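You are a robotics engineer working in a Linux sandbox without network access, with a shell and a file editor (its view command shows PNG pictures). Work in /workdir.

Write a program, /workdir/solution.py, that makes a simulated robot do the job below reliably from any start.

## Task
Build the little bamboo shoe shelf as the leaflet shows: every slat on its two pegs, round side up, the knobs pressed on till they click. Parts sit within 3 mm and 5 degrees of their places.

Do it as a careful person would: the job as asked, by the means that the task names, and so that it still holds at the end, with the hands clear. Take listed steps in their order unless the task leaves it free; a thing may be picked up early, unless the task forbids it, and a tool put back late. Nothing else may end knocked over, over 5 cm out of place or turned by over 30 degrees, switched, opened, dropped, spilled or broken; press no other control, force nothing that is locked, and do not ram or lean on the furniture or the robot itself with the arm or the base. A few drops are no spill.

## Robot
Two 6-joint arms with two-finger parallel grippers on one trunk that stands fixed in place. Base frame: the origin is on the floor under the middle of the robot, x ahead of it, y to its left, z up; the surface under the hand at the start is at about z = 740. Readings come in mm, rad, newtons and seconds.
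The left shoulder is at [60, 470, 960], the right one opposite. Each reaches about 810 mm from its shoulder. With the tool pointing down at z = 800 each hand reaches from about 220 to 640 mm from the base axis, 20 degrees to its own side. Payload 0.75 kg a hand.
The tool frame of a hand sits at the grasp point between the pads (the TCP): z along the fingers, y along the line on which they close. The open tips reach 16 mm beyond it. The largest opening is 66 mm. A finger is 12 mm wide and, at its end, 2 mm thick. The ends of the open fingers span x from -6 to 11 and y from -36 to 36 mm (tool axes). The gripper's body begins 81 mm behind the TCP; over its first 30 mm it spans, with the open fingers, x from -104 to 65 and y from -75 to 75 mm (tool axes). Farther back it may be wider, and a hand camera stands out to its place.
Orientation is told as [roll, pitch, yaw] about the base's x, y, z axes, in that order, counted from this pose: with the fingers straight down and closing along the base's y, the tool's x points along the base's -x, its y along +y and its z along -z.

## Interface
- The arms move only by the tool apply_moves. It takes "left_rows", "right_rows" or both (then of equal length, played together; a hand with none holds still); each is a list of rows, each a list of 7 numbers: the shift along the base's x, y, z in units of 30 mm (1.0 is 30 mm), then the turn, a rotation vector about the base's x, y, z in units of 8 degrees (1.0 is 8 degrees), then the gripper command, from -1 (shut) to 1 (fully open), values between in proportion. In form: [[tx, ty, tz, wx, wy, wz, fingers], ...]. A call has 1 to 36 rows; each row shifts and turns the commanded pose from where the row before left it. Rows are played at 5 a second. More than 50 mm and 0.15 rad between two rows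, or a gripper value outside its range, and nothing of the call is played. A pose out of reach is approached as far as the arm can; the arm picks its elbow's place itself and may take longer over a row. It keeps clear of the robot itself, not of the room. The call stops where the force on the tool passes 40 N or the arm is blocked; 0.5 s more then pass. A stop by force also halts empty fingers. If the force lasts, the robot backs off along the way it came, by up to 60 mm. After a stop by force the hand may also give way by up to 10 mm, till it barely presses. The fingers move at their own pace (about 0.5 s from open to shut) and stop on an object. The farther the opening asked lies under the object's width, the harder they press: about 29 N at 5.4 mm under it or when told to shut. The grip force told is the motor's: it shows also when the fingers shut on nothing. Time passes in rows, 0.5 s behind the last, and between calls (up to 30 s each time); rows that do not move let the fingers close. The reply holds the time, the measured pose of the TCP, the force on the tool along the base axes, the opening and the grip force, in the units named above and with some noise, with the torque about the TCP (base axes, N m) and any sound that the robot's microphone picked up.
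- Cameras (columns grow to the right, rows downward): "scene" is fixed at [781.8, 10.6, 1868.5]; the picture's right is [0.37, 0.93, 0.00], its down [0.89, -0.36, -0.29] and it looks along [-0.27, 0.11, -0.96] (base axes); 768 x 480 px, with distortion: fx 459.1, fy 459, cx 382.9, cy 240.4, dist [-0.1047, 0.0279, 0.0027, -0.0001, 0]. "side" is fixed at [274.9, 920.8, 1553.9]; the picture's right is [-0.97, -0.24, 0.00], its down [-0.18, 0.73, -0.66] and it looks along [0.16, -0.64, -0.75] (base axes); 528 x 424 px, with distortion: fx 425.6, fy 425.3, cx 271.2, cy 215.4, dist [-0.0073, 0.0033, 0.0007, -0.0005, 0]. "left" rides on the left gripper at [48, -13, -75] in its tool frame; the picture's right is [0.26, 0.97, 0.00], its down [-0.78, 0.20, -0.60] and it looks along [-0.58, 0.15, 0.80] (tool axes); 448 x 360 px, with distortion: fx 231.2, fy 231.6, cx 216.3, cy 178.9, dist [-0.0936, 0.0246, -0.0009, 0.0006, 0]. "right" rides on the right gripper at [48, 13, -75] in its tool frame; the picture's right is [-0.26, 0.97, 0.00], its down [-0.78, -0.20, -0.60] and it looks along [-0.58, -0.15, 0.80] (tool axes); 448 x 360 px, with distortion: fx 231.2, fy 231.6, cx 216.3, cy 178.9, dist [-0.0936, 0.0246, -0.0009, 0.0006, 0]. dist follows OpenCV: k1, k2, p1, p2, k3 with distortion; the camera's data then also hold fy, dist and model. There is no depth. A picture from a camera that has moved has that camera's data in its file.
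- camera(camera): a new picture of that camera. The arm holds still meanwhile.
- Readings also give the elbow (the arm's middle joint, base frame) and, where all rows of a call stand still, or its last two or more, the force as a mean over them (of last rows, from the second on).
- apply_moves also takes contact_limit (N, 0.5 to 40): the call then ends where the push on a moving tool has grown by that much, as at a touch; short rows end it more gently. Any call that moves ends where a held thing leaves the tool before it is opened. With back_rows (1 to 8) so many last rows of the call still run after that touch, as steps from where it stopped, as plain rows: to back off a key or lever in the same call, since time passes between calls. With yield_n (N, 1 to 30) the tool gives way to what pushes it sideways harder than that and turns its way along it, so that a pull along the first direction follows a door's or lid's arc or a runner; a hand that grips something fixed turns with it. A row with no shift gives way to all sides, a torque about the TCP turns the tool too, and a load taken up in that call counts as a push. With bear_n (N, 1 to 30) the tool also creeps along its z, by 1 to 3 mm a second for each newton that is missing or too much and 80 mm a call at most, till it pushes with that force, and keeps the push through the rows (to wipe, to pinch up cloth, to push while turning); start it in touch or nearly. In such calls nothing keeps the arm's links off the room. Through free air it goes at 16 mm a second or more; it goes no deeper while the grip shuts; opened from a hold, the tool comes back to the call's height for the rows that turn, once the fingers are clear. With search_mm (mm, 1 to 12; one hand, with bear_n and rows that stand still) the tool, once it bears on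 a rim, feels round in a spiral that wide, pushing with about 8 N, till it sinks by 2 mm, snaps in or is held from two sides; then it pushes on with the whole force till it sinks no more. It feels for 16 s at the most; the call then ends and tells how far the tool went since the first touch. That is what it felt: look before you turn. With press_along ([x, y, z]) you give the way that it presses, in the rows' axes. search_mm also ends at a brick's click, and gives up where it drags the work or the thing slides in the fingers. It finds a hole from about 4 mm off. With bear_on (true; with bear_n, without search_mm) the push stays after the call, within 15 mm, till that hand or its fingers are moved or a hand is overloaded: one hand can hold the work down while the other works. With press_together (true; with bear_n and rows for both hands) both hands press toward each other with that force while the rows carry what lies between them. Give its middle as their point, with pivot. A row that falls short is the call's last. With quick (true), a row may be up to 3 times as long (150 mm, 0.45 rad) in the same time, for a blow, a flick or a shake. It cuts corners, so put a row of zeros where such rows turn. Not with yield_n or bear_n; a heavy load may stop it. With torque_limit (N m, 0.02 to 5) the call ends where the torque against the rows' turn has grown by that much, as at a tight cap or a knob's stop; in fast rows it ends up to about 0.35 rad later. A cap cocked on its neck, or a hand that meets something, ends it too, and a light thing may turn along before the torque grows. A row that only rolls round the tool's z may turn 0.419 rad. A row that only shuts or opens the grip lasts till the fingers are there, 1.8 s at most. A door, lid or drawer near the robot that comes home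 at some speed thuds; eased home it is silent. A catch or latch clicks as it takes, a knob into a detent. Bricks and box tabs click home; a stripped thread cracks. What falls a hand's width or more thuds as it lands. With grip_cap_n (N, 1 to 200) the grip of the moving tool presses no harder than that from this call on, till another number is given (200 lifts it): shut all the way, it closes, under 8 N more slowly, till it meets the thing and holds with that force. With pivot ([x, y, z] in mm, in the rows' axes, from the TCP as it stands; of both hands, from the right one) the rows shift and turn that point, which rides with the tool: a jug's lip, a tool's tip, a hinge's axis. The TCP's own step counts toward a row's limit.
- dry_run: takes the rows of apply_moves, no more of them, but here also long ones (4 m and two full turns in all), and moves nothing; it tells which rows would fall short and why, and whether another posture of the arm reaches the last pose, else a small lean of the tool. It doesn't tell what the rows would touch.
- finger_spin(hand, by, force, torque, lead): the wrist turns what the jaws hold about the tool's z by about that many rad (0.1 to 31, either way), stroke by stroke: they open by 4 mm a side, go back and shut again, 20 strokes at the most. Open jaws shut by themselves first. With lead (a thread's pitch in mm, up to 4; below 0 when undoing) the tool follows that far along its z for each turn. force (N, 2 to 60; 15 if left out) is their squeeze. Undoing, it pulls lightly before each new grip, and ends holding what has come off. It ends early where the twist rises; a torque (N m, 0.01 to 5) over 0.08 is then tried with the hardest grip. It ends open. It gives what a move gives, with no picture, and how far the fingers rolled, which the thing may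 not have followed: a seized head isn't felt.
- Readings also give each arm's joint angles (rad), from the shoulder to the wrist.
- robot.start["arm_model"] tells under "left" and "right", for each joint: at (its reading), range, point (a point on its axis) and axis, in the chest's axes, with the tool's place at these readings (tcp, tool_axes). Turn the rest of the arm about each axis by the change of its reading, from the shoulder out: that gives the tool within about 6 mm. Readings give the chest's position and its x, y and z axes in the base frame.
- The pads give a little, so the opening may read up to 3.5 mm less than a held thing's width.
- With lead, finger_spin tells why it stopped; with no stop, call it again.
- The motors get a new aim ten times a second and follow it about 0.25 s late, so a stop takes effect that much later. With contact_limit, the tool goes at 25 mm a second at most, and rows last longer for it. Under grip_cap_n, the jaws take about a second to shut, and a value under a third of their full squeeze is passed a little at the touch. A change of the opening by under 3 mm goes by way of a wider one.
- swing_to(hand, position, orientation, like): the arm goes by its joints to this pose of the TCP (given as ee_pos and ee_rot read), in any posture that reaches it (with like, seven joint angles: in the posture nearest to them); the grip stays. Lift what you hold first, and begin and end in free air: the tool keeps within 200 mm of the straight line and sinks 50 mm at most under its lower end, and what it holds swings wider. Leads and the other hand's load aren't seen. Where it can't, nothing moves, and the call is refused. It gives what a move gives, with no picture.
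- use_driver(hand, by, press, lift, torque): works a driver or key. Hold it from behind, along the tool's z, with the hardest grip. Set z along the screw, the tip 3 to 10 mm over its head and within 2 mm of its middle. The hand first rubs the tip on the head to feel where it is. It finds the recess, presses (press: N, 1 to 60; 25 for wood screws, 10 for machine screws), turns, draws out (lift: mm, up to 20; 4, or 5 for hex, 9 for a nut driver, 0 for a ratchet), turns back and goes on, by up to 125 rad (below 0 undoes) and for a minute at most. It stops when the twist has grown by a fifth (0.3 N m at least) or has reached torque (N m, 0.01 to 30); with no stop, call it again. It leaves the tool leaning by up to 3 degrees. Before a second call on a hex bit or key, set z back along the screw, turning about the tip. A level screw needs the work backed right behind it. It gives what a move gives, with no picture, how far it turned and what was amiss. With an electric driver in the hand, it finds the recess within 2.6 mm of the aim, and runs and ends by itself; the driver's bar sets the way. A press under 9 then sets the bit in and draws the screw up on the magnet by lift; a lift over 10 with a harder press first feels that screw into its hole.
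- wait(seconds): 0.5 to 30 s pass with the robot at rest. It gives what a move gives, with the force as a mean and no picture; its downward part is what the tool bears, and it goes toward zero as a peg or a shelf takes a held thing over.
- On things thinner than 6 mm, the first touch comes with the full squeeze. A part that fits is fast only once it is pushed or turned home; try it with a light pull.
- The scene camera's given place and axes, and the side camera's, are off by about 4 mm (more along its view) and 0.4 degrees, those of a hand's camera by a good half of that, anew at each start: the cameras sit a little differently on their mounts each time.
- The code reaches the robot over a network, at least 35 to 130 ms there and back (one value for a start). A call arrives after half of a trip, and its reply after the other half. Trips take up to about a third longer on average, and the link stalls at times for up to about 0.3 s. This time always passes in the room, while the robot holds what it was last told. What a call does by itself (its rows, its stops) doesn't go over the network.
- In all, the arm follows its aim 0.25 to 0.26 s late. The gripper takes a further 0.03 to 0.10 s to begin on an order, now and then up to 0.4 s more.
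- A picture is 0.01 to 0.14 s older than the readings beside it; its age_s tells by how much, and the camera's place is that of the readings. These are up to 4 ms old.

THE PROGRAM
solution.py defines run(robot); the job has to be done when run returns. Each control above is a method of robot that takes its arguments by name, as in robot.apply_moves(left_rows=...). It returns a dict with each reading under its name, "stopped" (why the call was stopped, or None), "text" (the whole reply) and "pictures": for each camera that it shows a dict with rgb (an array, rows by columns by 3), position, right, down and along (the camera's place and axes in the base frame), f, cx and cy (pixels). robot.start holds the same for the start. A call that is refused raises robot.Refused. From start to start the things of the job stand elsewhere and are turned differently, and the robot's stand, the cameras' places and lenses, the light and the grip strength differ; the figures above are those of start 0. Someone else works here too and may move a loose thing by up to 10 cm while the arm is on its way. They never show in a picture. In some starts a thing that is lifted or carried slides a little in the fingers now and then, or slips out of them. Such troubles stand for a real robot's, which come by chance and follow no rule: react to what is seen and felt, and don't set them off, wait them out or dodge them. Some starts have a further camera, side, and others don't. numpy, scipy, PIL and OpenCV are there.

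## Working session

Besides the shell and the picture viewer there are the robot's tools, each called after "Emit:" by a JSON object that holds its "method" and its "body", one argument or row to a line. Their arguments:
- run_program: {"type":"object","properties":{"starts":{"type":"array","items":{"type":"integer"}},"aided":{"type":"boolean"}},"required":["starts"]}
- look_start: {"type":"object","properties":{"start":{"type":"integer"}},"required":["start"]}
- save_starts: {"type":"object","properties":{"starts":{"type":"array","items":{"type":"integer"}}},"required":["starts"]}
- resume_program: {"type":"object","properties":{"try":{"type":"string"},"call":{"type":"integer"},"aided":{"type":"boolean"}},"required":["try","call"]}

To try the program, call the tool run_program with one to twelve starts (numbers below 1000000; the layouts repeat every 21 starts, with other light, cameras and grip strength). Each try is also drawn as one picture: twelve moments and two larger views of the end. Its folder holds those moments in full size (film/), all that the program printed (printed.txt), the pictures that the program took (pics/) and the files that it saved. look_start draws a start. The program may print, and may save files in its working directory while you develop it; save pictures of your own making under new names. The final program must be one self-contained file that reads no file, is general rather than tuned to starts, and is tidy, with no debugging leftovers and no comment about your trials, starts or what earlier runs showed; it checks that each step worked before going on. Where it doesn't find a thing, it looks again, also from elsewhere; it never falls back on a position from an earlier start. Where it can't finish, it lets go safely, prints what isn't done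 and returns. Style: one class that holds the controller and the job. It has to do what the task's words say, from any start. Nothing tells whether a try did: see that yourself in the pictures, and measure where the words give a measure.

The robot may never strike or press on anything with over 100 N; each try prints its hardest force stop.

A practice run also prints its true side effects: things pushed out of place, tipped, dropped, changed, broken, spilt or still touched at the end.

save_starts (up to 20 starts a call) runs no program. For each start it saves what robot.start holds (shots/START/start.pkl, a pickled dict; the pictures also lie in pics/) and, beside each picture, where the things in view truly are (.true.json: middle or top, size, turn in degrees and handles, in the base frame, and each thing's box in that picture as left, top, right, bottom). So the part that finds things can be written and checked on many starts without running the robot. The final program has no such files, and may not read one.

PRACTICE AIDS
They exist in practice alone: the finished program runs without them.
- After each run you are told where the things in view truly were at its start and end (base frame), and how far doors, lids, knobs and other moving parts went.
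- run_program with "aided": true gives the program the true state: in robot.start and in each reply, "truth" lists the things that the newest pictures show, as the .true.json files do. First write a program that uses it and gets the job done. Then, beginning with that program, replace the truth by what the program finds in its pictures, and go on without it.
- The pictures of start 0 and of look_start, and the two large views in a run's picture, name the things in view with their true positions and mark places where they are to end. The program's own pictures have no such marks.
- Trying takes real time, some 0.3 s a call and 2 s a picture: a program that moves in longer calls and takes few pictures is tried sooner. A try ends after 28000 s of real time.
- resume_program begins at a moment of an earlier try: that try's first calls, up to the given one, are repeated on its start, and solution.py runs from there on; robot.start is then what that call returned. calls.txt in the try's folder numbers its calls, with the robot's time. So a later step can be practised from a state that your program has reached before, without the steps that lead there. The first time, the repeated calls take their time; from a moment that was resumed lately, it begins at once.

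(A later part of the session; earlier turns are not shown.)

Emit:
{"method": "run_program", "body": {
  "starts": [33,34,35,36,37,38,39,40,41,42,43,44]
}}

```text
start 33: the program ran to its end; ended at 1152 s after 470 calls; force stops 0; side effects: none; picture: runs/018_start33/film.png
truly, at the start (base frame, mm): shelf frame middle [477.0, 133.0, 763.0], turned -90.0 degrees; bamboo slat middle [366.0, 332.0, 744.0], turned -86.0 degrees; bamboo slat middle [388.0, -75.0, 744.0], turned -91.0 degrees; bamboo slat middle [381.0, 394.0, 744.0], turned -93.0 degrees; bamboo slat middle [367.0, -129.0, 744.0], turned -93.0 degrees; bamboo slat middle [418.0, 444.0, 744.0], turned -88.0 degrees; bamboo slat middle [440.0, -185.0, 744.0], turned -93.0 degrees; bamboo slat middle [399.0, 505.0, 744.0], turned -86.0 degrees; bamboo slat middle [426.0, -236.0, 744.0], turned -95.0 degrees; bamboo slat middle [384.0, 586.0, 744.0], turned -84.0 degrees; bamboo slat middle [384.0, -300.0, 744.0], turned -80.0 degrees; top rail middle [347.0, 135.0, 755.0], turned -90.0 degrees; top rail middle [613.0, 129.0, 755.0], turned -91.0 degrees; bamboo post middle [597.0, 508.0, 829.0], turned -75.0 degrees; bamboo post middle [611.0, 454.0, 829.0], turned -75.0 degrees; bamboo post middle [626.0, 400.0, 829.0], turned -75.0 degrees
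truly, at the end (base frame, mm): shelf frame middle [477.0, 133.0, 763.0], turned -90.0 degrees; bamboo slat middle [366.0, 332.0, 744.0], turned -86.0 degrees; bamboo slat middle [477.0, 83.0, 780.0], turned -90.0 degrees; bamboo slat middle [381.0, 394.0, 744.0], turned -93.0 degrees; bamboo slat middle [367.0, -129.0, 744.0], turned -93.0 degrees; bamboo slat middle [479.0, 232.0, 780.0], turned -90.0 degrees; bamboo slat middle [476.0, 32.0, 780.0], turned -90.0 degrees; bamboo slat middle [477.0, 183.0, 780.0], turned -90.0 degrees; bamboo slat middle [426.0, -236.0, 744.0], turned -95.0 degrees; bamboo slat middle [477.0, 133.0, 780.0], turned -91.0 degrees; bamboo slat middle [405.0, -72.0, 744.0], turned -90.0 degrees; top rail middle [410.0, 134.0, 901.0], turned -91.0 degrees; top rail middle [545.0, 132.0, 901.0], turned -91.0 degrees; bamboo post middle [411.0, 279.0, 840.0], turned -90.0 degrees; bamboo post middle [547.0, 277.0, 840.0], turned -90.0 degrees; bamboo post middle [409.0, -12.0, 840.0], turned -151.0 degrees
Not done: 1 of the 4 knobs.
Not done: 5 of the 5 upper slats.
seated [5, 4, 2, 3, 0] calls 470

start 34: the program ran to its end; ended at 1521 s after 656 calls; force stops 0; side effects: none; picture: runs/018_start34/film.png
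truly, at the start (base frame, mm): shelf frame middle [499.0, 136.0, 763.0], turned -91.0 degrees; bamboo slat middle [403.0, 348.0, 744.0], turned -86.0 degrees; bamboo slat middle [417.0, -116.0, 744.0], turned -97.0 degrees; bamboo slat middle [404.0, 601.0, 744.0], turned 82.0 degrees; bamboo slat middle [541.0, -206.0, 744.0], turned 177.0 degrees; bamboo slat middle [409.0, 429.0, 744.0], turned -82.0 degrees; bamboo slat middle [425.0, -170.0, 744.0], turned -88.0 degrees; bamboo slat middle [395.0, 527.0, 744.0], turned -106.0 degrees; bamboo slat middle [415.0, -226.0, 744.0], turned -96.0 degrees; bamboo slat middle [628.0, 400.0, 744.0], turned 167.0 degrees; bamboo slat middle [403.0, -280.0, 744.0], turned -86.0 degrees; top rail middle [342.0, 150.0, 755.0], turned -90.0 degrees; top rail middle [658.0, 133.0, 755.0], turned -88.0 degrees; bamboo post middle [546.0, 529.0, 829.0], turned -89.0 degrees; bamboo post middle [547.0, 473.0, 829.0], turned -89.0 degrees; bamboo post middle [547.0, 417.0, 829.0], turned -89.0 degrees
truly, at the end (base frame, mm): shelf frame middle [499.0, 136.0, 763.0], turned -91.0 degrees; bamboo slat middle [501.0, 235.0, 780.0], turned -91.0 degrees; bamboo slat middle [499.0, 85.0, 780.0], turned -91.0 degrees; bamboo slat middle [499.0, 136.0, 780.0], turned -91.0 degrees; bamboo slat middle [499.0, 87.0, 910.0], turned 90.0 degrees; bamboo slat middle [501.0, 236.0, 910.0], turned 89.0 degrees; bamboo slat middle [499.0, 35.0, 780.0], turned -90.0 degrees; bamboo slat middle [501.0, 185.0, 780.0], turned -90.0 degrees; bamboo slat middle [499.0, 36.0, 910.0], turned -91.0 degrees; bamboo slat middle [500.0, 187.0, 910.0], turned 90.0 degrees; bamboo slat middle [500.0, 136.0, 910.0], turned -91.0 degrees; top rail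 middle [432.0, 137.0, 901.0], turned -91.0 degrees; top rail middle [568.0, 136.0, 901.0], turned -91.0 degrees; bamboo post middle [433.0, 281.0, 840.0], turned -92.0 degrees; bamboo post middle [569.0, 280.0, 840.0], turned 44.0 degrees; bamboo post middle [430.0, -8.0, 840.0], turned -137.0 degrees
seated [5, 4, 2, 4, 5] calls 656

start 35: the program ran to its end; ended at 1458 s after 622 calls; force stops 0; side effects: none; picture: runs/018_start35/film.png
truly, at the start (base frame, mm): shelf frame middle [440.0, 85.0, 763.0], turned -90.0 degrees; bamboo slat middle [363.0, 298.0, 744.0], turned -90.0 degrees; bamboo slat middle [361.0, -119.0, 744.0], turned -90.0 degrees; bamboo slat middle [364.0, 356.0, 744.0], turned -95.0 degrees; bamboo slat middle [373.0, -163.0, 744.0], turned 93.0 degrees; bamboo slat middle [378.0, 426.0, 744.0], turned 73.0 degrees; bamboo slat middle [420.0, -213.0, 744.0], turned -87.0 degrees; bamboo slat middle [601.0, 397.0, 744.0], turned -3.0 degrees; bamboo slat middle [386.0, -272.0, 744.0], turned -89.0 degrees; bamboo slat middle [329.0, 530.0, 744.0], turned -111.0 degrees; bamboo slat middle [439.0, -338.0, 744.0], turned -76.0 degrees; top rail middle [297.0, 79.0, 755.0], turned -92.0 degrees; top rail middle [595.0, 67.0, 755.0], turned -86.0 degrees; bamboo post middle [528.0, 468.0, 829.0], turned -94.0 degrees; bamboo post middle [524.0, 412.0, 829.0], turned -94.0 degrees; bamboo post middle [520.0, 356.0, 829.0], turned -94.0 degrees
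truly, at the end (base frame, mm): shelf frame middle [440.0, 85.0, 763.0], turned -90.0 degrees; bamboo slat middle [439.0, 135.0, 780.0], turned -90.0 degrees; bamboo slat middle [440.0, -15.0, 910.0], turned -90.0 degrees; bamboo slat middle [440.0, 185.0, 910.0], turned -90.0 degrees; bamboo slat middle [441.0, 36.0, 780.0], turned -90.0 degrees; bamboo slat middle [440.0, 135.0, 910.0], turned 90.0 degrees; bamboo slat middle [439.0, 85.0, 780.0], turned -90.0 degrees; bamboo slat middle [440.0, 86.0, 910.0], turned -90.0 degrees; bamboo slat middle [439.0, 35.0, 910.0], turned 90.0 degrees; bamboo slat middle [440.0, 185.0, 780.0], turned -90.0 degrees; bamboo slat middle [440.0, -15.0, 780.0], turned -90.0 degrees; top rail middle [371.0, 85.0, 901.0], turned -90.0 degrees; top rail middle [508.0, 85.0, 901.0], turned -90.0 degrees; bamboo post middle [371.0, 230.0, 840.0], turned -90.0 degrees; bamboo post middle [508.0, 231.0, 840.0], turned -89.0 degrees; bamboo post middle [372.0, -60.0, 840.0], turned -151.0 degrees
seated [5, 4, 2, 4, 5] calls 622

start 36: the program ran to its end; ended at 1475 s after 622 calls; force stops 0; side effects: none; picture: runs/018_start36/film.png
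truly, at the start (base frame, mm): shelf frame middle [477.0, -61.0, 763.0], turned -89.0 degrees; bamboo slat middle [417.0, 131.0, 744.0], turned -89.0 degrees; bamboo slat middle [396.0, -277.0, 744.0], turned -94.0 degrees; bamboo slat middle [435.0, 188.0, 744.0], turned 98.0 degrees; bamboo slat middle [412.0, -322.0, 744.0], turned -90.0 degrees; bamboo slat middle [372.0, 246.0, 744.0], turned -91.0 degrees; bamboo slat middle [411.0, -376.0, 744.0], turned -94.0 degrees; bamboo slat middle [370.0, 290.0, 744.0], turned -93.0 degrees; bamboo slat middle [435.0, -427.0, 744.0], turned -88.0 degrees; bamboo slat middle [393.0, 367.0, 744.0], turned -106.0 degrees; bamboo slat middle [440.0, -493.0, 744.0], turned -77.0 degrees; top rail middle [347.0, -65.0, 755.0], turned -90.0 degrees; top rail middle [640.0, -140.0, 755.0], turned -91.0 degrees; bamboo post middle [649.0, 347.0, 829.0], turned -90.0 degrees; bamboo post middle [649.0, 291.0, 829.0], turned -90.0 degrees; bamboo post middle [650.0, 235.0, 829.0], turned -90.0 degrees
truly, at the end (base frame, mm): shelf frame middle [477.0, -61.0, 763.0], turned -89.0 degrees; bamboo slat middle [475.0, 39.0, 780.0], turned -89.0 degrees; bamboo slat middle [478.0, -62.0, 911.0], turned -89.0 degrees; bamboo slat middle [477.0, -61.0, 780.0], turned 91.0 degrees; bamboo slat middle [479.0, -162.0, 780.0], turned -89.0 degrees; bamboo slat middle [476.0, -10.0, 911.0], turned 91.0 degrees; bamboo slat middle [479.0, -111.0, 911.0], turned -88.0 degrees; bamboo slat middle [477.0, -12.0, 780.0], turned -89.0 degrees; bamboo slat middle [480.0, -162.0, 911.0], turned -89.0 degrees; bamboo slat middle [476.0, 39.0, 911.0], turned 91.0 degrees; bamboo slat middle [478.0, -111.0, 780.0], turned -89.0 degrees; top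 rail middle [409.0, -63.0, 901.0], turned 91.0 degrees; top rail middle [546.0, -59.0, 901.0], turned -89.0 degrees; bamboo post middle [407.0, 83.0, 840.0], turned -89.0 degrees; bamboo post middle [543.0, 85.0, 840.0], turned -112.0 degrees; bamboo post middle [412.0, -208.0, 840.0], turned -164.0 degrees
seated [5, 4, 2, 4, 5] calls 622

start 37: the program ran to its end; ended at 1500 s after 631 calls; force stops 0; side effects: none; picture: runs/018_start37/film.png
truly, at the start (base frame, mm): shelf frame middle [443.0, 132.0, 763.0], turned -93.0 degrees; bamboo slat middle [353.0, 347.0, 744.0], turned -93.0 degrees; bamboo slat middle [361.0, -69.0, 744.0], turned -90.0 degrees; bamboo slat middle [372.0, 409.0, 744.0], turned -88.0 degrees; bamboo slat middle [370.0, -147.0, 744.0], turned -90.0 degrees; bamboo slat middle [363.0, 482.0, 744.0], turned 112.0 degrees; bamboo slat middle [604.0, -127.0, 744.0], turned 84.0 degrees; bamboo slat middle [604.0, 447.0, 744.0], turned 6.0 degrees; bamboo slat middle [393.0, -194.0, 744.0], turned -95.0 degrees; bamboo slat middle [362.0, 593.0, 744.0], turned -97.0 degrees; bamboo slat middle [329.0, -268.0, 744.0], turned -91.0 degrees; top rail middle [284.0, 142.0, 755.0], turned -85.0 degrees; top rail middle [618.0, 126.0, 755.0], turned -89.0 degrees; bamboo post middle [532.0, 526.0, 829.0], turned -96.0 degrees; bamboo post middle [526.0, 471.0, 829.0], turned -96.0 degrees; bamboo post middle [520.0, 415.0, 829.0], turned -96.0 degrees
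truly, at the end (base frame, mm): shelf frame middle [443.0, 132.0, 763.0], turned -93.0 degrees; bamboo slat middle [440.0, 82.0, 780.0], turned -93.0 degrees; bamboo slat middle [440.0, 82.0, 910.0], turned -93.0 degrees; bamboo slat middle [443.0, 132.0, 780.0], turned -94.0 degrees; bamboo slat middle [443.0, 131.0, 910.0], turned 87.0 degrees; bamboo slat middle [445.0, 182.0, 780.0], turned 87.0 degrees; bamboo slat middle [437.0, 33.0, 780.0], turned 87.0 degrees; bamboo slat middle [446.0, 182.0, 910.0], turned 87.0 degrees; bamboo slat middle [438.0, 32.0, 910.0], turned -93.0 degrees; bamboo slat middle [448.0, 231.0, 780.0], turned 87.0 degrees; bamboo slat middle [448.0, 232.0, 910.0], turned 87.0 degrees; top rail middle [375.0, 136.0, 901.0], turned -93.0 degrees; top rail middle [511.0, 128.0, 901.0], turned -93.0 degrees; bamboo post middle [384.0, 281.0, 840.0], turned -93.0 degrees; bamboo post middle [518.0, 273.0, 840.0], turned -93.0 degrees; bamboo post middle [368.0, -10.0, 840.0], turned -139.0 degrees
seated [5, 4, 2, 4, 5] calls 631

start 38: the program ran to its end; ended at 1584 s after 649 calls; force stops 0; side effects: none; picture: runs/018_start38/film.png
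truly, at the start (base frame, mm): shelf frame middle [435.0, 87.0, 763.0], turned -89.0 degrees; bamboo slat middle [357.0, 287.0, 744.0], turned -92.0 degrees; bamboo slat middle [360.0, -131.0, 744.0], turned -90.0 degrees; bamboo slat middle [336.0, 336.0, 744.0], turned -95.0 degrees; bamboo slat middle [372.0, -178.0, 744.0], turned -87.0 degrees; bamboo slat middle [384.0, 396.0, 744.0], turned -93.0 degrees; bamboo slat middle [368.0, -227.0, 744.0], turned -91.0 degrees; bamboo slat middle [403.0, 472.0, 744.0], turned -94.0 degrees; bamboo slat middle [566.0, -385.0, 744.0], turned 16.0 degrees; bamboo slat middle [365.0, 543.0, 744.0], turned 95.0 degrees; bamboo slat middle [390.0, -336.0, 744.0], turned -91.0 degrees; top rail middle [267.0, 78.0, 755.0], turned -88.0 degrees; top rail middle [598.0, 105.0, 755.0], turned -87.0 degrees; bamboo post middle [564.0, 492.0, 829.0], turned -80.0 degrees; bamboo post middle [574.0, 437.0, 829.0], turned -80.0 degrees; bamboo post middle [583.0, 382.0, 829.0], turned -80.0 degrees
truly, at the end (base frame, mm): shelf frame middle [435.0, 87.0, 763.0], turned -89.0 degrees; bamboo slat middle [433.0, 186.0, 780.0], turned -89.0 degrees; bamboo slat middle [435.0, 87.0, 910.0], turned -89.0 degrees; bamboo slat middle [434.0, 137.0, 910.0], turned -89.0 degrees; bamboo slat middle [436.0, 37.0, 910.0], turned -88.0 degrees; bamboo slat middle [433.0, 187.0, 910.0], turned -89.0 degrees; bamboo slat middle [435.0, 37.0, 780.0], turned 91.0 degrees; bamboo slat middle [433.0, 136.0, 780.0], turned -89.0 degrees; bamboo slat middle [437.0, -13.0, 910.0], turned -88.0 degrees; bamboo slat middle [434.0, 86.0, 780.0], turned 91.0 degrees; bamboo slat middle [436.0, -13.0, 780.0], turned 91.0 degrees; top rail middle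 [368.0, 85.0, 901.0], turned -89.0 degrees; top rail middle [504.0, 89.0, 901.0], turned -89.0 degrees; bamboo post middle [365.0, 230.0, 840.0], turned -90.0 degrees; bamboo post middle [500.0, 233.0, 840.0], turned -89.0 degrees; bamboo post middle [370.0, -60.0, 840.0], turned -149.0 degrees
seated [5, 4, 2, 4, 5] calls 649

start 39: the program ran to its end; ended at 1415 s after 576 calls; force stops 0; side effects: none; picture: runs/018_start39/film.png
truly, at the start (base frame, mm): shelf frame middle [440.0, 135.0, 763.0], turned -90.0 degrees; bamboo slat middle [383.0, 338.0, 744.0], turned -82.0 degrees; bamboo slat middle [325.0, -66.0, 744.0], turned -92.0 degrees; bamboo slat middle [339.0, 400.0, 744.0], turned -97.0 degrees; bamboo slat middle [363.0, -108.0, 744.0], turned -90.0 degrees; bamboo slat middle [320.0, 487.0, 744.0], turned 106.0 degrees; bamboo slat middle [415.0, -163.0, 744.0], turned -95.0 degrees; bamboo slat middle [604.0, 468.0, 744.0], turned 14.0 degrees; bamboo slat middle [445.0, -238.0, 744.0], turned -93.0 degrees; bamboo slat middle [332.0, 570.0, 744.0], turned -89.0 degrees; bamboo slat middle [475.0, -298.0, 744.0], turned -88.0 degrees; top rail middle [288.0, 134.0, 755.0], turned -88.0 degrees; top rail middle [583.0, 135.0, 755.0], turned -90.0 degrees; bamboo post middle [520.0, 524.0, 829.0], turned -90.0 degrees; bamboo post middle [520.0, 468.0, 829.0], turned -90.0 degrees; bamboo post middle [520.0, 412.0, 829.0], turned -90.0 degrees
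truly, at the end (base frame, mm): shelf frame middle [440.0, 135.0, 763.0], turned -90.0 degrees; bamboo slat middle [440.0, 185.0, 780.0], turned -90.0 degrees; bamboo slat middle [440.0, 135.0, 780.0], turned -90.0 degrees; bamboo slat middle [440.0, 235.0, 780.0], turned -90.0 degrees; bamboo slat middle [440.0, 86.0, 910.0], turned -89.0 degrees; bamboo slat middle [440.0, 136.0, 910.0], turned 91.0 degrees; bamboo slat middle [441.0, 35.0, 780.0], turned -90.0 degrees; bamboo slat middle [440.0, 235.0, 910.0], turned 91.0 degrees; bamboo slat middle [441.0, 35.0, 910.0], turned -89.0 degrees; bamboo slat middle [440.0, 185.0, 910.0], turned -89.0 degrees; bamboo slat middle [441.0, 86.0, 780.0], turned -90.0 degrees; top rail middle [372.0, 135.0, 901.0], turned -90.0 degrees; top rail middle [509.0, 136.0, 901.0], turned -90.0 degrees; bamboo post middle [373.0, 280.0, 840.0], turned -90.0 degrees; bamboo post middle [508.0, 280.0, 840.0], turned -97.0 degrees; bamboo post middle [372.0, -10.0, 840.0], turned -150.0 degrees
seated [5, 4, 2, 4, 5] calls 576

start 40: the program ran to its end; ended at 1549 s after 656 calls; force stops 0; side effects: none; picture: runs/018_start40/film.png
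truly, at the start (base frame, mm): shelf frame middle [451.0, 42.0, 763.0], turned -92.0 degrees; bamboo slat middle [374.0, 235.0, 744.0], turned -90.0 degrees; bamboo slat middle [326.0, -158.0, 744.0], turned 95.0 degrees; bamboo slat middle [319.0, 287.0, 744.0], turned -95.0 degrees; bamboo slat middle [591.0, -254.0, 744.0], turned 24.0 degrees; bamboo slat middle [357.0, 347.0, 744.0], turned -92.0 degrees; bamboo slat middle [328.0, -248.0, 744.0], turned 114.0 degrees; bamboo slat middle [406.0, 405.0, 744.0], turned -88.0 degrees; bamboo slat middle [414.0, -334.0, 744.0], turned -93.0 degrees; bamboo slat middle [328.0, 479.0, 744.0], turned -88.0 degrees; bamboo slat middle [382.0, -388.0, 744.0], turned -96.0 degrees; top rail middle [295.0, 45.0, 755.0], turned -82.0 degrees; top rail middle [584.0, 26.0, 755.0], turned -89.0 degrees; bamboo post middle [570.0, 422.0, 829.0], turned -99.0 degrees; bamboo post middle [562.0, 366.0, 829.0], turned -99.0 degrees; bamboo post middle [553.0, 311.0, 829.0], turned -99.0 degrees
truly, at the end (base frame, mm): shelf frame middle [451.0, 43.0, 763.0], turned -91.0 degrees; bamboo slat middle [452.0, 93.0, 780.0], turned -91.0 degrees; bamboo slat middle [449.0, -7.0, 780.0], turned 88.0 degrees; bamboo slat middle [452.0, 43.0, 910.0], turned -91.0 degrees; bamboo slat middle [448.0, -58.0, 910.0], turned 89.0 degrees; bamboo slat middle [453.0, 143.0, 780.0], turned -91.0 degrees; bamboo slat middle [449.0, -56.0, 780.0], turned 89.0 degrees; bamboo slat middle [453.0, 93.0, 910.0], turned -91.0 degrees; bamboo slat middle [451.0, 43.0, 780.0], turned -92.0 degrees; bamboo slat middle [454.0, 142.0, 910.0], turned -91.0 degrees; bamboo slat middle [451.0, -7.0, 910.0], turned 90.0 degrees; top rail middle [383.0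, 44.0, 901.0], turned 89.0 degrees; top rail middle [519.0, 42.0, 901.0], turned -91.0 degrees; bamboo post middle [386.0, 189.0, 840.0], turned -92.0 degrees; bamboo post middle [522.0, 187.0, 840.0], turned -91.0 degrees; bamboo post middle [380.0, -101.0, 840.0], turned 148.0 degrees
seated [5, 4, 2, 4, 5] calls 656

start 41: the program ran to its end; ended at 1384 s after 581 calls; force stops 0; side effects: none; picture: runs/018_start41/film.png
truly, at the start (base frame, mm): shelf frame middle [430.0, -19.0, 763.0], turned -92.0 degrees; bamboo slat middle [367.0, 188.0, 744.0], turned -92.0 degrees; bamboo slat middle [358.0, -217.0, 744.0], turned -88.0 degrees; bamboo slat middle [339.0, 235.0, 744.0], turned -87.0 degrees; bamboo slat middle [364.0, -274.0, 744.0], turned -88.0 degrees; bamboo slat middle [351.0, 305.0, 744.0], turned -89.0 degrees; bamboo slat middle [568.0, -351.0, 744.0], turned -171.0 degrees; bamboo slat middle [354.0, 362.0, 744.0], turned -90.0 degrees; bamboo slat middle [339.0, -364.0, 744.0], turned -70.0 degrees; bamboo slat middle [339.0, 413.0, 744.0], turned -92.0 degrees; bamboo slat middle [371.0, -455.0, 744.0], turned -90.0 degrees; top rail middle [277.0, -6.0, 755.0], turned -85.0 degrees; top rail middle [570.0, -23.0, 755.0], turned -89.0 degrees; bamboo post middle [515.0, 388.0, 829.0], turned -82.0 degrees; bamboo post middle [523.0, 333.0, 829.0], turned -82.0 degrees; bamboo post middle [531.0, 278.0, 829.0], turned -82.0 degrees
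truly, at the end (base frame, mm): shelf frame middle [430.0, -19.0, 763.0], turned -92.0 degrees; bamboo slat middle [429.0, -19.0, 780.0], turned -92.0 degrees; bamboo slat middle [428.0, -70.0, 780.0], turned -92.0 degrees; bamboo slat middle [431.0, 31.0, 910.0], turned 88.0 degrees; bamboo slat middle [428.0, -69.0, 910.0], turned -92.0 degrees; bamboo slat middle [431.0, 31.0, 780.0], turned -92.0 degrees; bamboo slat middle [431.0, -19.0, 910.0], turned -92.0 degrees; bamboo slat middle [433.0, 80.0, 780.0], turned -92.0 degrees; bamboo slat middle [427.0, -119.0, 910.0], turned -92.0 degrees; bamboo slat middle [433.0, 80.0, 910.0], turned -92.0 degrees; bamboo slat middle [426.0, -119.0, 780.0], turned -92.0 degrees; top rail middle [498.0, -21.0, 901.0], turned -92.0 degrees; top rail middle [362.0, -17.0, 901.0], turned -92.0 degrees; bamboo post middle [367.0, 128.0, 840.0], turned -92.0 degrees; bamboo post middle [503.0, 124.0, 840.0], turned -136.0 degrees; bamboo post middle [357.0, -162.0, 840.0], turned -167.0 degrees
seated [5, 4, 2, 4, 5] calls 581

start 42: the program ran to its end; ended at 1337 s after 590 calls; force stops 0; side effects: none; picture: runs/018_start42/film.png
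truly, at the start (base frame, mm): shelf frame middle [436.0, 130.0, 763.0], turned -93.0 degrees; bamboo slat middle [347.0, 336.0, 744.0], turned -90.0 degrees; bamboo slat middle [361.0, -69.0, 744.0], turned -90.0 degrees; bamboo slat middle [343.0, 394.0, 744.0], turned -90.0 degrees; bamboo slat middle [412.0, -116.0, 744.0], turned -95.0 degrees; bamboo slat middle [363.0, 438.0, 744.0], turned -93.0 degrees; bamboo slat middle [336.0, -183.0, 744.0], turned -94.0 degrees; bamboo slat middle [358.0, 511.0, 744.0], turned -85.0 degrees; bamboo slat middle [672.0, -222.0, 744.0], turned 43.0 degrees; bamboo slat middle [352.0, 590.0, 744.0], turned 80.0 degrees; bamboo slat middle [473.0, -290.0, 744.0], turned -84.0 degrees; top rail middle [300.0, 139.0, 755.0], turned -88.0 degrees; top rail middle [594.0, 300.0, 755.0], turned 91.0 degrees; bamboo post middle [513.0, 549.0, 829.0], turned -92.0 degrees; bamboo post middle [510.0, 493.0, 829.0], turned -92.0 degrees; bamboo post middle [508.0, 437.0, 829.0], turned -92.0 degrees
truly, at the end (base frame, mm): shelf frame middle [436.0, 130.0, 763.0], turned -93.0 degrees; bamboo slat middle [435.0, 131.0, 780.0], turned -93.0 degrees; bamboo slat middle [434.0, 80.0, 910.0], turned -92.0 degrees; bamboo slat middle [439.0, 179.0, 910.0], turned -93.0 degrees; bamboo slat middle [439.0, 180.0, 780.0], turned -93.0 degrees; bamboo slat middle [436.0, 130.0, 910.0], turned -93.0 degrees; bamboo slat middle [431.0, 29.0, 910.0], turned 88.0 degrees; bamboo slat middle [440.0, 231.0, 780.0], turned -93.0 degrees; bamboo slat middle [431.0, 31.0, 780.0], turned 88.0 degrees; bamboo slat middle [433.0, 80.0, 780.0], turned -93.0 degrees; bamboo slat middle [440.0, 230.0, 910.0], turned -93.0 degrees; top rail middle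 [504.0, 127.0, 901.0], turned 87.0 degrees; top rail middle [368.0, 133.0, 901.0], turned 87.0 degrees; bamboo post middle [374.0, 278.0, 840.0], turned -94.0 degrees; bamboo post middle [511.0, 272.0, 840.0], turned -92.0 degrees; bamboo post middle [362.0, -12.0, 840.0], turned -154.0 degrees
seated [5, 4, 2, 4, 5] calls 590

start 43: the program ran to its end; ended at 1456 s after 646 calls; force stops 0; side effects: none; picture: runs/018_start43/film.png
truly, at the start (base frame, mm): shelf frame middle [479.0, 132.0, 763.0], turned -93.0 degrees; bamboo slat middle [376.0, 339.0, 744.0], turned -94.0 degrees; bamboo slat middle [396.0, -66.0, 744.0], turned -89.0 degrees; bamboo slat middle [401.0, 398.0, 744.0], turned -88.0 degrees; bamboo slat middle [409.0, -153.0, 744.0], turned -76.0 degrees; bamboo slat middle [417.0, 450.0, 744.0], turned -85.0 degrees; bamboo slat middle [550.0, -189.0, 744.0], turned -165.0 degrees; bamboo slat middle [407.0, 498.0, 744.0], turned -90.0 degrees; bamboo slat middle [667.0, -282.0, 744.0], turned -170.0 degrees; bamboo slat middle [429.0, 563.0, 744.0], turned -79.0 degrees; bamboo slat middle [382.0, -226.0, 744.0], turned -100.0 degrees; top rail middle [315.0, 131.0, 755.0], turned -85.0 degrees; top rail middle [647.0, 121.0, 755.0], turned -85.0 degrees; bamboo post middle [573.0, 514.0, 829.0], turned -68.0 degrees; bamboo post middle [594.0, 462.0, 829.0], turned -68.0 degrees; bamboo post middle [616.0, 410.0, 829.0], turned -68.0 degrees
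truly, at the end (base frame, mm): shelf frame middle [479.0, 132.0, 763.0], turned -93.0 degrees; bamboo slat middle [484.0, 233.0, 780.0], turned -93.0 degrees; bamboo slat middle [476.0, 82.0, 780.0], turned -93.0 degrees; bamboo slat middle [482.0, 182.0, 780.0], turned -93.0 degrees; bamboo slat middle [479.0, 131.0, 910.0], turned 86.0 degrees; bamboo slat middle [484.0, 232.0, 910.0], turned -94.0 degrees; bamboo slat middle [474.0, 32.0, 910.0], turned 87.0 degrees; bamboo slat middle [479.0, 132.0, 780.0], turned -93.0 degrees; bamboo slat middle [474.0, 32.0, 780.0], turned 88.0 degrees; bamboo slat middle [482.0, 182.0, 910.0], turned -94.0 degrees; bamboo slat middle [477.0, 81.0, 910.0], turned -94.0 degrees; top rail middle [411.0, 136.0, 901.0], turned -93.0 degrees; top rail middle [547.0, 128.0, 901.0], turned -93.0 degrees; bamboo post middle [419.0, 280.0, 840.0], turned -94.0 degrees; bamboo post middle [555.0, 273.0, 840.0], turned -63.0 degrees; bamboo post middle [404.0, -9.0, 840.0], turned -169.0 degrees
seated [5, 4, 2, 4, 5] calls 646

start 44: the program ran to its end; ended at 1968 s after 830 calls; force stops 0; side effects: none; picture: runs/018_start44/film.png
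truly, at the start (base frame, mm): shelf frame middle [425.0, 34.0, 763.0], turned -91.0 degrees; bamboo slat middle [360.0, 244.0, 744.0], turned -88.0 degrees; bamboo slat middle [689.0, -277.0, 744.0], turned 153.0 degrees; bamboo slat middle [366.0, 322.0, 744.0], turned -99.0 degrees; bamboo slat middle [361.0, -224.0, 744.0], turned -85.0 degrees; bamboo slat middle [586.0, 390.0, 744.0], turned 178.0 degrees; bamboo slat middle [363.0, -275.0, 744.0], turned -90.0 degrees; bamboo slat middle [365.0, 384.0, 744.0], turned -84.0 degrees; bamboo slat middle [333.0, -342.0, 744.0], turned -91.0 degrees; bamboo slat middle [382.0, 500.0, 744.0], turned -85.0 degrees; bamboo slat middle [556.0, -314.0, 744.0], turned -30.0 degrees; top rail middle [274.0, 33.0, 755.0], turned -87.0 degrees; top rail middle [558.0, 45.0, 755.0], turned -93.0 degrees; bamboo post middle [520.0, 424.0, 829.0], turned -90.0 degrees; bamboo post middle [520.0, 368.0, 829.0], turned -90.0 degrees; bamboo post middle [520.0, 312.0, 829.0], turned -90.0 degrees
truly, at the end (base frame, mm): shelf frame middle [425.0, 34.0, 763.0], turned -91.0 degrees; bamboo slat middle [426.0, 134.0, 780.0], turned -91.0 degrees; bamboo slat middle [425.0, 34.0, 780.0], turned 89.0 degrees; bamboo slat middle [427.0, 33.0, 910.0], turned -91.0 degrees; bamboo slat middle [424.0, -16.0, 780.0], turned 89.0 degrees; bamboo slat middle [427.0, 84.0, 910.0], turned -91.0 degrees; bamboo slat middle [426.0, -16.0, 910.0], turned 90.0 degrees; bamboo slat middle [425.0, 84.0, 780.0], turned -91.0 degrees; bamboo slat middle [424.0, -66.0, 780.0], turned -90.0 degrees; bamboo slat middle [428.0, 134.0, 910.0], turned -91.0 degrees; bamboo slat middle [425.0, -66.0, 910.0], turned -90.0 degrees; top rail middle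 [359.0, 35.0, 901.0], turned -91.0 degrees; top rail middle [495.0, 33.0, 901.0], turned -91.0 degrees; bamboo post middle [359.0, 179.0, 840.0], turned -89.0 degrees; bamboo post middle [495.0, 178.0, 840.0], turned 87.0 degrees; bamboo post middle [356.0, -110.0, 840.0], turned 165.0 degrees
seated [5, 4, 2, 4, 5] calls 830
```

```bash
cd /workdir && cp -r src src_bak4 && for r in runs/018_start*; do echo "== $r $(tail -1 $r/dev.txt) snaps $(grep -c snap $r/dev.txt) pops $(grep -c "'pop" $r/dev.txt) thud $(grep -c thud $r/dev.txt) picks $(grep -c ^PICK $r/dev.txt) seatrs $(grep -c 'SEAT off' $r/dev.txt)"; grep -h "TROUBLE\|^SURVEY.*(" $r/dev.txt | cut -c1-160 | head -8; done
```

```text
== runs/018_start33 real 1917 cpu 299 seated [5, 4, 2, 3, 0] snaps 3 pops 0 thud 0 picks 17 seatrs 17
SURVEY 155 [('rail29', '[316 150 740 1]')]
TROUBLE 453 no knob can be brought to its place
TROUBLE 458 no knob can be brought to its place
TROUBLE 459 no knob can be brought to its place
TROUBLE 460 no knob can be brought to its place
TROUBLE 461 no knob can be brought to its place
TROUBLE 462 no knob can be brought to its place
TROUBLE 463 no knob can be brought to its place
== runs/018_start34 real 2372 cpu 269 seated [5, 4, 2, 4, 5] snaps 4 pops 0 thud 0 picks 25 seatrs 25
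TROUBLE 540 the left arm stopped: stopped in row 8 (left hand): the held thing left the tool; the commanded pose is now the measured one
SURVEY 544 [('slat34', '[394 426 740 4]')]
== runs/018_start35 real 2256 cpu 270 seated [5, 4, 2, 4, 5] snaps 4 pops 0 thud 0 picks 24 seatrs 24
TROUBLE 476 the fingers missed a slat
SURVEY 480 [('slat31', '[611 399 740 -89]')]
SURVEY 622 [('slat40', '[439 188 907 -0]')]
== runs/018_start36 real 2353 cpu 286 seated [5, 4, 2, 4, 5] snaps 4 pops 0 thud 0 picks 22 seatrs 25
SURVEY 484 [('knob44', '[551 -211 906 1]')]
== runs/018_start37 real 2467 cpu 313 seated [5, 4, 2, 4, 5] snaps 4 pops 0 thud 0 picks 25 seatrs 26
SURVEY 331 [('slat32', '[268 -304 740 -32]'), ('slat34', '[375 -263 740 -50]')]
== runs/018_start38 real 2567 cpu 310 seated [5, 4, 2, 4, 5] snaps 4 pops 0 thud 0 picks 26 seatrs 26
TROUBLE 126 a slat isn't where it was
SURVEY 131 [('slat36', '[635 -337 740 -87]')]
SURVEY 522 [('knob44', '[367 243 906 1]')]
== runs/018_start39 real 2289 cpu 273 seated [5, 4, 2, 4, 5] snaps 4 pops 0 thud 0 picks 23 seatrs 23
TROUBLE 27 a slat isn't where it was
SURVEY 31 [('slat31', '[357 346 740 10]')]
== runs/018_start40 real 2521 cpu 316 seated [5, 4, 2, 4, 5] snaps 4 pops 0 thud 0 picks 23 seatrs 27
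TROUBLE 535 a slat hasn't gone home
== runs/018_start41 real 2151 cpu 247 seated [5, 4, 2, 4, 5] snaps 4 pops 0 thud 0 picks 21 seatrs 22
== runs/018_start42 real 2181 cpu 259 seated [5, 4, 2, 4, 5] snaps 4 pops 0 thud 0 picks 23 seatrs 24
SURVEY 432 [('knob42', '[502 -21 906 -2]')]
SURVEY 590 [('slat31', '[437 80 906 -2]')]
== runs/018_start43 real 2367 cpu 278 seated [5, 4, 2, 4, 5] snaps 4 pops 0 thud 0 picks 26 seatrs 27
== runs/018_start44 real 3743 cpu 395 seated [5, 4, 2, 4, 5] snaps 4 pops 0 thud 0 picks 23 seatrs 42
SURVEY 4 [('slat40', 'lost')]
SURVEY 149 [('slat40', '[589 384 740 88]')]
TROUBLE 476 the held knob can't be made out
SURVEY 480 [('knob41', '[353 -115 906 -1]'), ('knob42', '[490 -118 905 -1]'), ('knob43', '[110 -710 1103 -179]')]
TROUBLE 597 a slat won't go into its place
SURVEY 600 [('rail29', '[356 28 887 -1]'), ('slat32', '[131 761 1079 76]'), ('knob41', '[351 -118 906 -1]')]
TROUBLE 683 a slat won't go into its place
SURVEY 687 [('rail29', '[356 28 888 -2]'), ('slat32', '[130 749 1082 74]'), ('knob41', '[350 -118 906 -2]'), ('knob43', '[361 175 906 -2]')]
```

View /workdir/runs/018_start33/film.png

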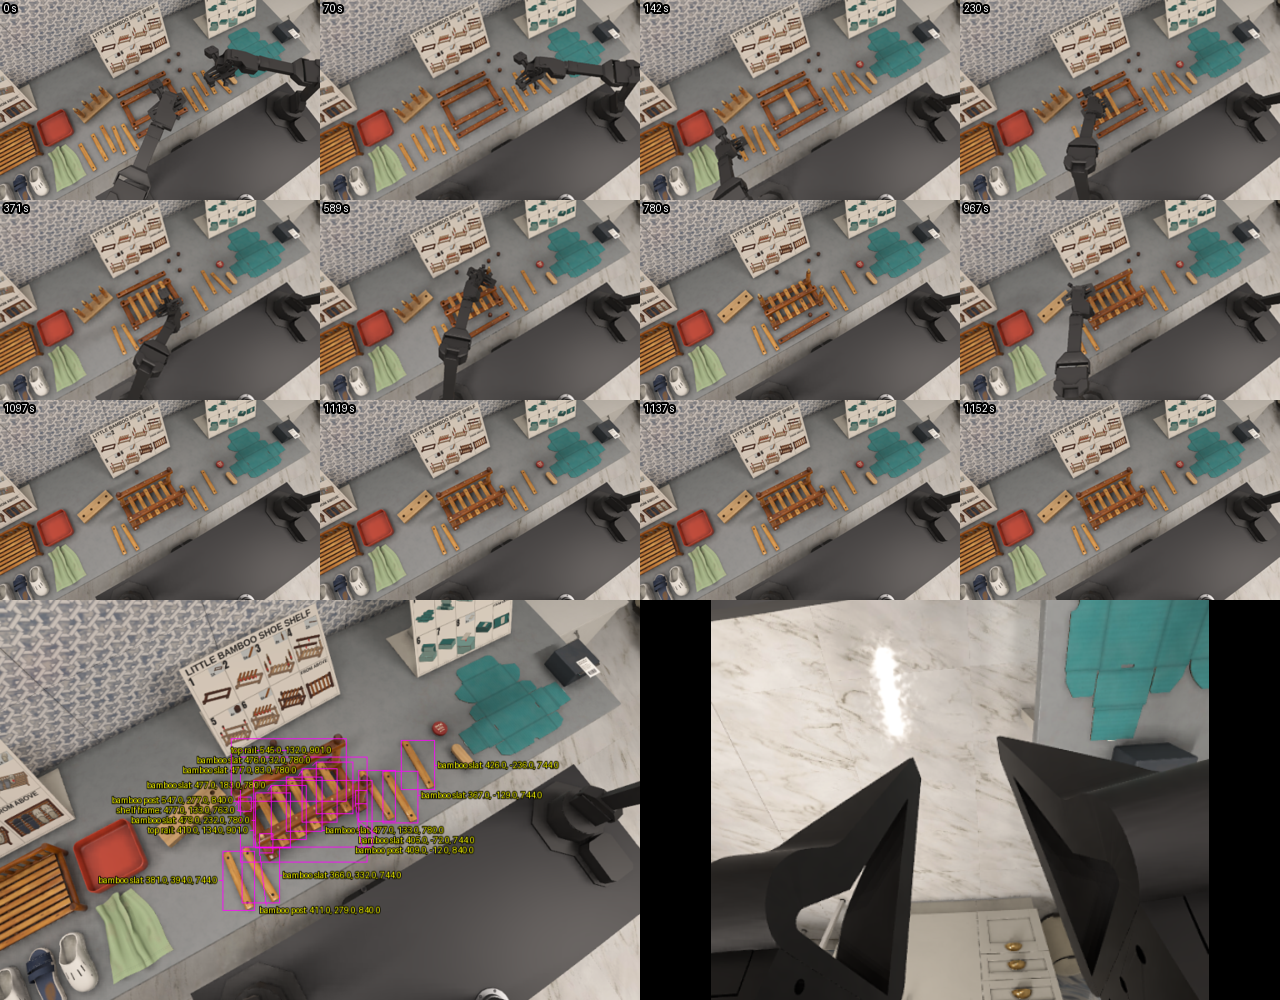

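View /workdir/runs/018_start44/film.png

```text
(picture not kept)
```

```bash
cd /workdir && cat sm.py | head -30; python3 sm.py 018_start44 | cut -c1-330
```

```text
import sys,re
for r in sys.argv[1:]:
    out=[];
    for l in open(f'runs/{r}/dev.txt'):
        if l.startswith('PICK'):
            m=re.match(r'PICK c(\d+) (\w+) at \[(.*?)\] (\w)\w+ cost (\S+) tcp \S+ \S+ \S+ tilt (\S+) skew (\S+) lean (\S+)',l); out.append(f'\n c{m[1]} {m[2]} {m[4]} t{m[6]}'+(f' sk{m[7]}' if m[7]!='0' else '')+(f' ln{m[8]}' if m[8]!='0' else ''))
        elif l.startswith('PUT'): out.append(' >'+re.match(r'PUT c\d+ \w+ (.*?\])',l)[1].replace('frame','').replace('table','T')+' ')
        elif 'SEAT' in l: out.append('.')
        elif l.startswith('TROUBLE'): out.append(' !'+l.split()[1]+' '+' '.join(l.split()[2:])[:28])
    t=''.join(out).split('\n')[1:]
    print('==',r,'|'.join(x for x in t if not ('slat' in x and x.endswith(' .'))))
== 018_start44  c149 knob44 r t12 >T[311 40 0] .| c167 knob44 l t0 >T[251 235 0] .| c188 rail30 l t24 >T[423 29 -1] .| c206 post25 l t-56 >[68 -145 18] .| c229 post26 l t-46 >[-68 -145 18] .| c254 post27 l t0 >[68 145 18] .| c284 post28 l t0 >[-68 145 18] .| c311 rail30 l t-24 >[68 0 146] .| c338 rail29 l t0 >[-68 0 146] .| c365
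```

```bash
cd /workdir && awk '/^PICK c5[0-9][0-9] slat32/,/^PICK c7/' runs/018_start44/dev.txt | grep -v "^    to\|travel\|^    ease" | cut -c1-170 | awk 'NR<=48 || /SEAT|TROUBLE|PUT|sight/' | head -100
```

```text
(no output)
```

```bash
cd /workdir && grep -n "^PICK" runs/018_start44/dev.txt | tail -9 | cut -c1-150; awk '/^PICK c[0-9]* slat32/{f=1} f' runs/018_start44/dev.txt | grep -v "^    to\|travel\|^    ease\|load moved" | cut -c1-170 | awk 'NR<=30 || /SEAT|TROUBLE|PUT|sight/' | head -70
```

```text
469:PICK c365 knob41 at [417 -173 740] right cost 0.0 tcp [4 0 22] tilt 0 skew 0 lean 0 t1485
498:PICK c387 knob42 at [539 -180 740] right cost 0.2 tcp [6 0 21] tilt -12 skew 0 lean 0 t1565
529:PICK c410 knob44 at [253 237 740] left cost 0.2 tcp [6 0 21] tilt -12 skew 0 lean 0 t1637
560:PICK c434 knob43 at [491 -460 740] right cost 3.5 tcp [-6 0 26] tilt 48 skew 0 lean 0 t1727
628:PICK c495 slat32 at [368 318 740] left cost 0.0 tcp [-26 0 18] tilt 0 skew 0 lean 0 t2016
881:PICK c714 slat33 at [551 -321 740] right cost 0.5 tcp [-41 0 18] tilt 0 skew 0 lean 0 t3041
913:PICK c739 slat34 at [387 496 740] left cost 0.3 tcp [-26 0 18] tilt 0 skew 0 lean 0 t3201
949:PICK c769 slat39 at [357 -279 740] right cost 0.9 tcp [-45 0 19] tilt 12 skew 0 lean 0 t3363
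982:PICK c799 slat40 at [589 384 740] left cost 0.2 tcp [-41 0 18] tilt 0 skew 0 lean 0 t3536
PICK c495 slat32 at [368 318 740] left cost 0.0 tcp [-26 0 18] tilt 0 skew 0 lean 0 t2016
  look#151 c499 left agree 1.00 n5 slat32:1.00/0.85/196 0.2s
   sight moved [-0.0 -0.0 0.0][0.0 0.0 0.0]
  look#152 c501 left agree 0.96 n4 slat32:1.00/0.87/194 0.2s
   sight moved [-0.0 0.0 0.0][0.0 0.0 0.0]
   opening 0 c504 -> 22.0 21.8
  look#153 c506 left agree 0.99 n5 slat32:0.87/0.69/188 0.2s
PUT c506 slat32 frame[0 100 166] cost 0.0
  look#154 c508 left agree 0.86 n14 frame23:1.00/0.96/24 slat32:0.93/0.75/188 0.5s
  look#155 c510 left agree 0.88 n14 frame23:0.96/0.92/50 slat32:0.90/0.73/188 0.3s
  look#156 c514 left agree 0.90 n15 frame23:1.00/0.95/49 slat32:0.90/0.77/185 0.3s
   SEAT off [4.2 -0.8 7.5 4.2 -1.3 10.3] F[6 -7 20]
  look#157 c518 left agree 0.87 n14 frame23:0.90/0.81/52 slat32:0.83/0.63/175 2.0s
  look#158 c520 left agree 0.63 n14 frame23:0.74/0.58/34 rail29:0.01/0.01/86 rail30:0.40/0.10/15 slat32:0.78/0.62/176 knob43:0.08/0.06/65 knob44:0.04/0.02/24 5.6s
  look#159 c523 left agree 0.84 n13 frame23:0.94/0.76/71 slat32:0.88/0.76/178 2.5s
  look#160 c525 left agree 0.85 n13 frame23:0.92/0.75/77 slat32:0.90/0.78/177 0.5s
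   SEAT off [4.1 -1.4 7.8 4.1 -1.9 10.7] F[6 -5 22]
  look#161 c529 left agree 0.87 n14 frame23:0.96/0.72/85 slat32:0.82/0.61/169 1.8s
  look#162 c531 left agree 0.64 n13 frame23:0.90/0.78/78 rail29:0.05/0.08/79 rail30:0.40/0.11/15 slat32:0.87/0.72/172 knob43:0.12/0.07/68 knob44:0.00/0.00/22 3.2s
  look#163 c533 left agree 0.85 n13 frame23:0.92/0.71/78 slat32:0.92/0.79/169 1.8s
  look#164 c535 left agree 0.84 n13 frame23:0.91/0.75/78 slat32:0.93/0.80/169 0.6s
   SEAT off [3.2 -1.4 11.5 3.2 -0.9 13.0] F[6 -7 14]
  look#165 c538 left agree 0.87 n13 frame23:0.94/0.76/97 slat32:0.87/0.75/164 0.5s
  look#166 c540 left agree 0.88 n13 frame23:0.94/0.76/84 slat32:0.86/0.72/166 0.5s
  look#167 c543 left agree 0.89 n13 frame23:0.97/0.76/87 slat32:0.92/0.78/167 0.6s
   SEAT off [5.1 -0.8 7.4 5.1 -0.7 10.0] F[5 -8 17]
  look#168 c547 left agree 0.88 n14 frame23:0.99/0.70/88 slat32:0.90/0.77/163 knob43:0.54/0.47/54 2.2s
  look#169 c549 left agree 0.72 n13 frame23:0.95/0.79/80 rail29:0.07/0.05/54 slat32:0.86/0.70/159 knob43:0.25/0.18/53 2.2s
  look#170 c552 left agree 0.84 n13 frame23:0.98/0.74/83 slat32:0.89/0.76/159 1.6s
  look#171 c557 left agree 0.84 n13 frame23:0.98/0.74/82 slat32:0.90/0.79/159 0.4s
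   SEAT off [2.3 -0.2 7.7 2.3 -0.3 10.1] F[1 -2 16]
   SEAT off [5.5 -2.1 6.6 5.5 -3.3 9.8] F[4 -4 16]
   SEAT off [0.0 1.5 3.5 0.0 1.0 4.4] F[2 -2 9]
   SEAT off [1.1 -2.3 9.3 1.1 -2.5 10.2] F[1 -3 10]
TROUBLE 597 a slat won't go into its place
PUT c600 slat32 frame[0 50 166] cost 0.0
   SEAT off [0.8 -0.5 9.5 0.8 -0.7 10.2] F[2 -2 7]
   SEAT off [0.6 0.1 9.3 0.6 0.1 9.7] F[0 -3 7]
   SEAT off [1.0 -0.3 9.8 1.0 -1.0 10.8] F[0 -3 9]
   SEAT off [0.5 -0.1 9.2 0.5 -0.1 10.0] F[1 -2 9]
   SEAT off [1.6 -0.5 6.9 1.5 -0.7 9.0] F[2 -2 12]
   SEAT off [3.0 -1.5 7.1 3.0 -2.2 9.2] F[1 -2 11]
   SEAT off [1.1 1.4 9.7 1.1 0.6 10.5] F[1 -2 7]
   SEAT off [1.1 -2.2 10.2 1.1 -2.1 11.8] F[0 -1 8]
TROUBLE 683 a slat won't go into its place
PUT c687 slat32 frame[0 0 166] cost 52.3
   SEAT off [0.6 0.1 11.6 0.6 -0.5 12.2] F[-0 3 6]
   SEAT off [0.3 -1.4 1.8 0.2 -1.6 2.8] F[-4 9 4]
   sight moved [-0.2 0.5 0.7][0.0 0.7 -0.4] seat [4.6 -2.1 0.7][0.1 0.8 -0.0]
   sight moved [-0.0 -0.0 -0.0][-0.0 0.0 -0.0]
   sight moved [-0.0 0.0 0.0][-0.0 -0.0 0.0]
PUT c724 slat33 frame[0 -100 166] cost 0.4
   SEAT off [-0.1 -0.2 1.5 -0.0 0.2 0.9] F[6 8 15]
   sight moved [-0.5 -0.5 0.3][-0.0 0.3 0.3] seat [1.3 -1.5 0.2][0.0 0.3 0.2]
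   sight moved [-0.0 0.0 0.0][0.0 -0.0 -0.0]
   sight moved [-0.0 -0.0 0.0][-0.0 0.0 0.0]
PUT c750 slat34 frame[0 100 166] cost 0.0
   SEAT off [0.0 -0.2 2.8 0.0 0.2 3.1] F[-1 2 8]
   sight moved [0.5 0.2 0.2][0.0 0.2 -0.1] seat [2.4 0.2 0.1][-0.0 0.2 -0.3]
   sight moved [-0.0 -0.0 -0.0][-0.0 0.0 0.0]
   sight moved [-0.0 -0.0 -0.0][0.0 0.0 -0.0]
PUT c782 slat39 frame[0 -50 166] cost 0.9
   SEAT off [0.3 0.7 -0.6 0.3 -0.1 -0.1] F[6 10 12]
   sight moved [-0.5 -0.3 0.0][-0.0 -0.1 0.6] seat [1.1 -0.5 0.0][-0.0 -0.1 0.1]
   sight moved [0.1 0.0 -0.1][0.0 -0.0 0.0]
   sight moved [0.0 0.0 -0.0][0.0 -0.0 0.0]
PUT c811 slat40 frame[0 50 166] cost 0.6
   SEAT off [-0.7 0.9 3.0 -0.7 0.2 2.7] F[-3 4 5]
   sight moved [0.8 1.0 0.2][0.1 0.2 -0.0] seat [1.0 -0.3 0.2][0.0 0.1 -0.2]
```

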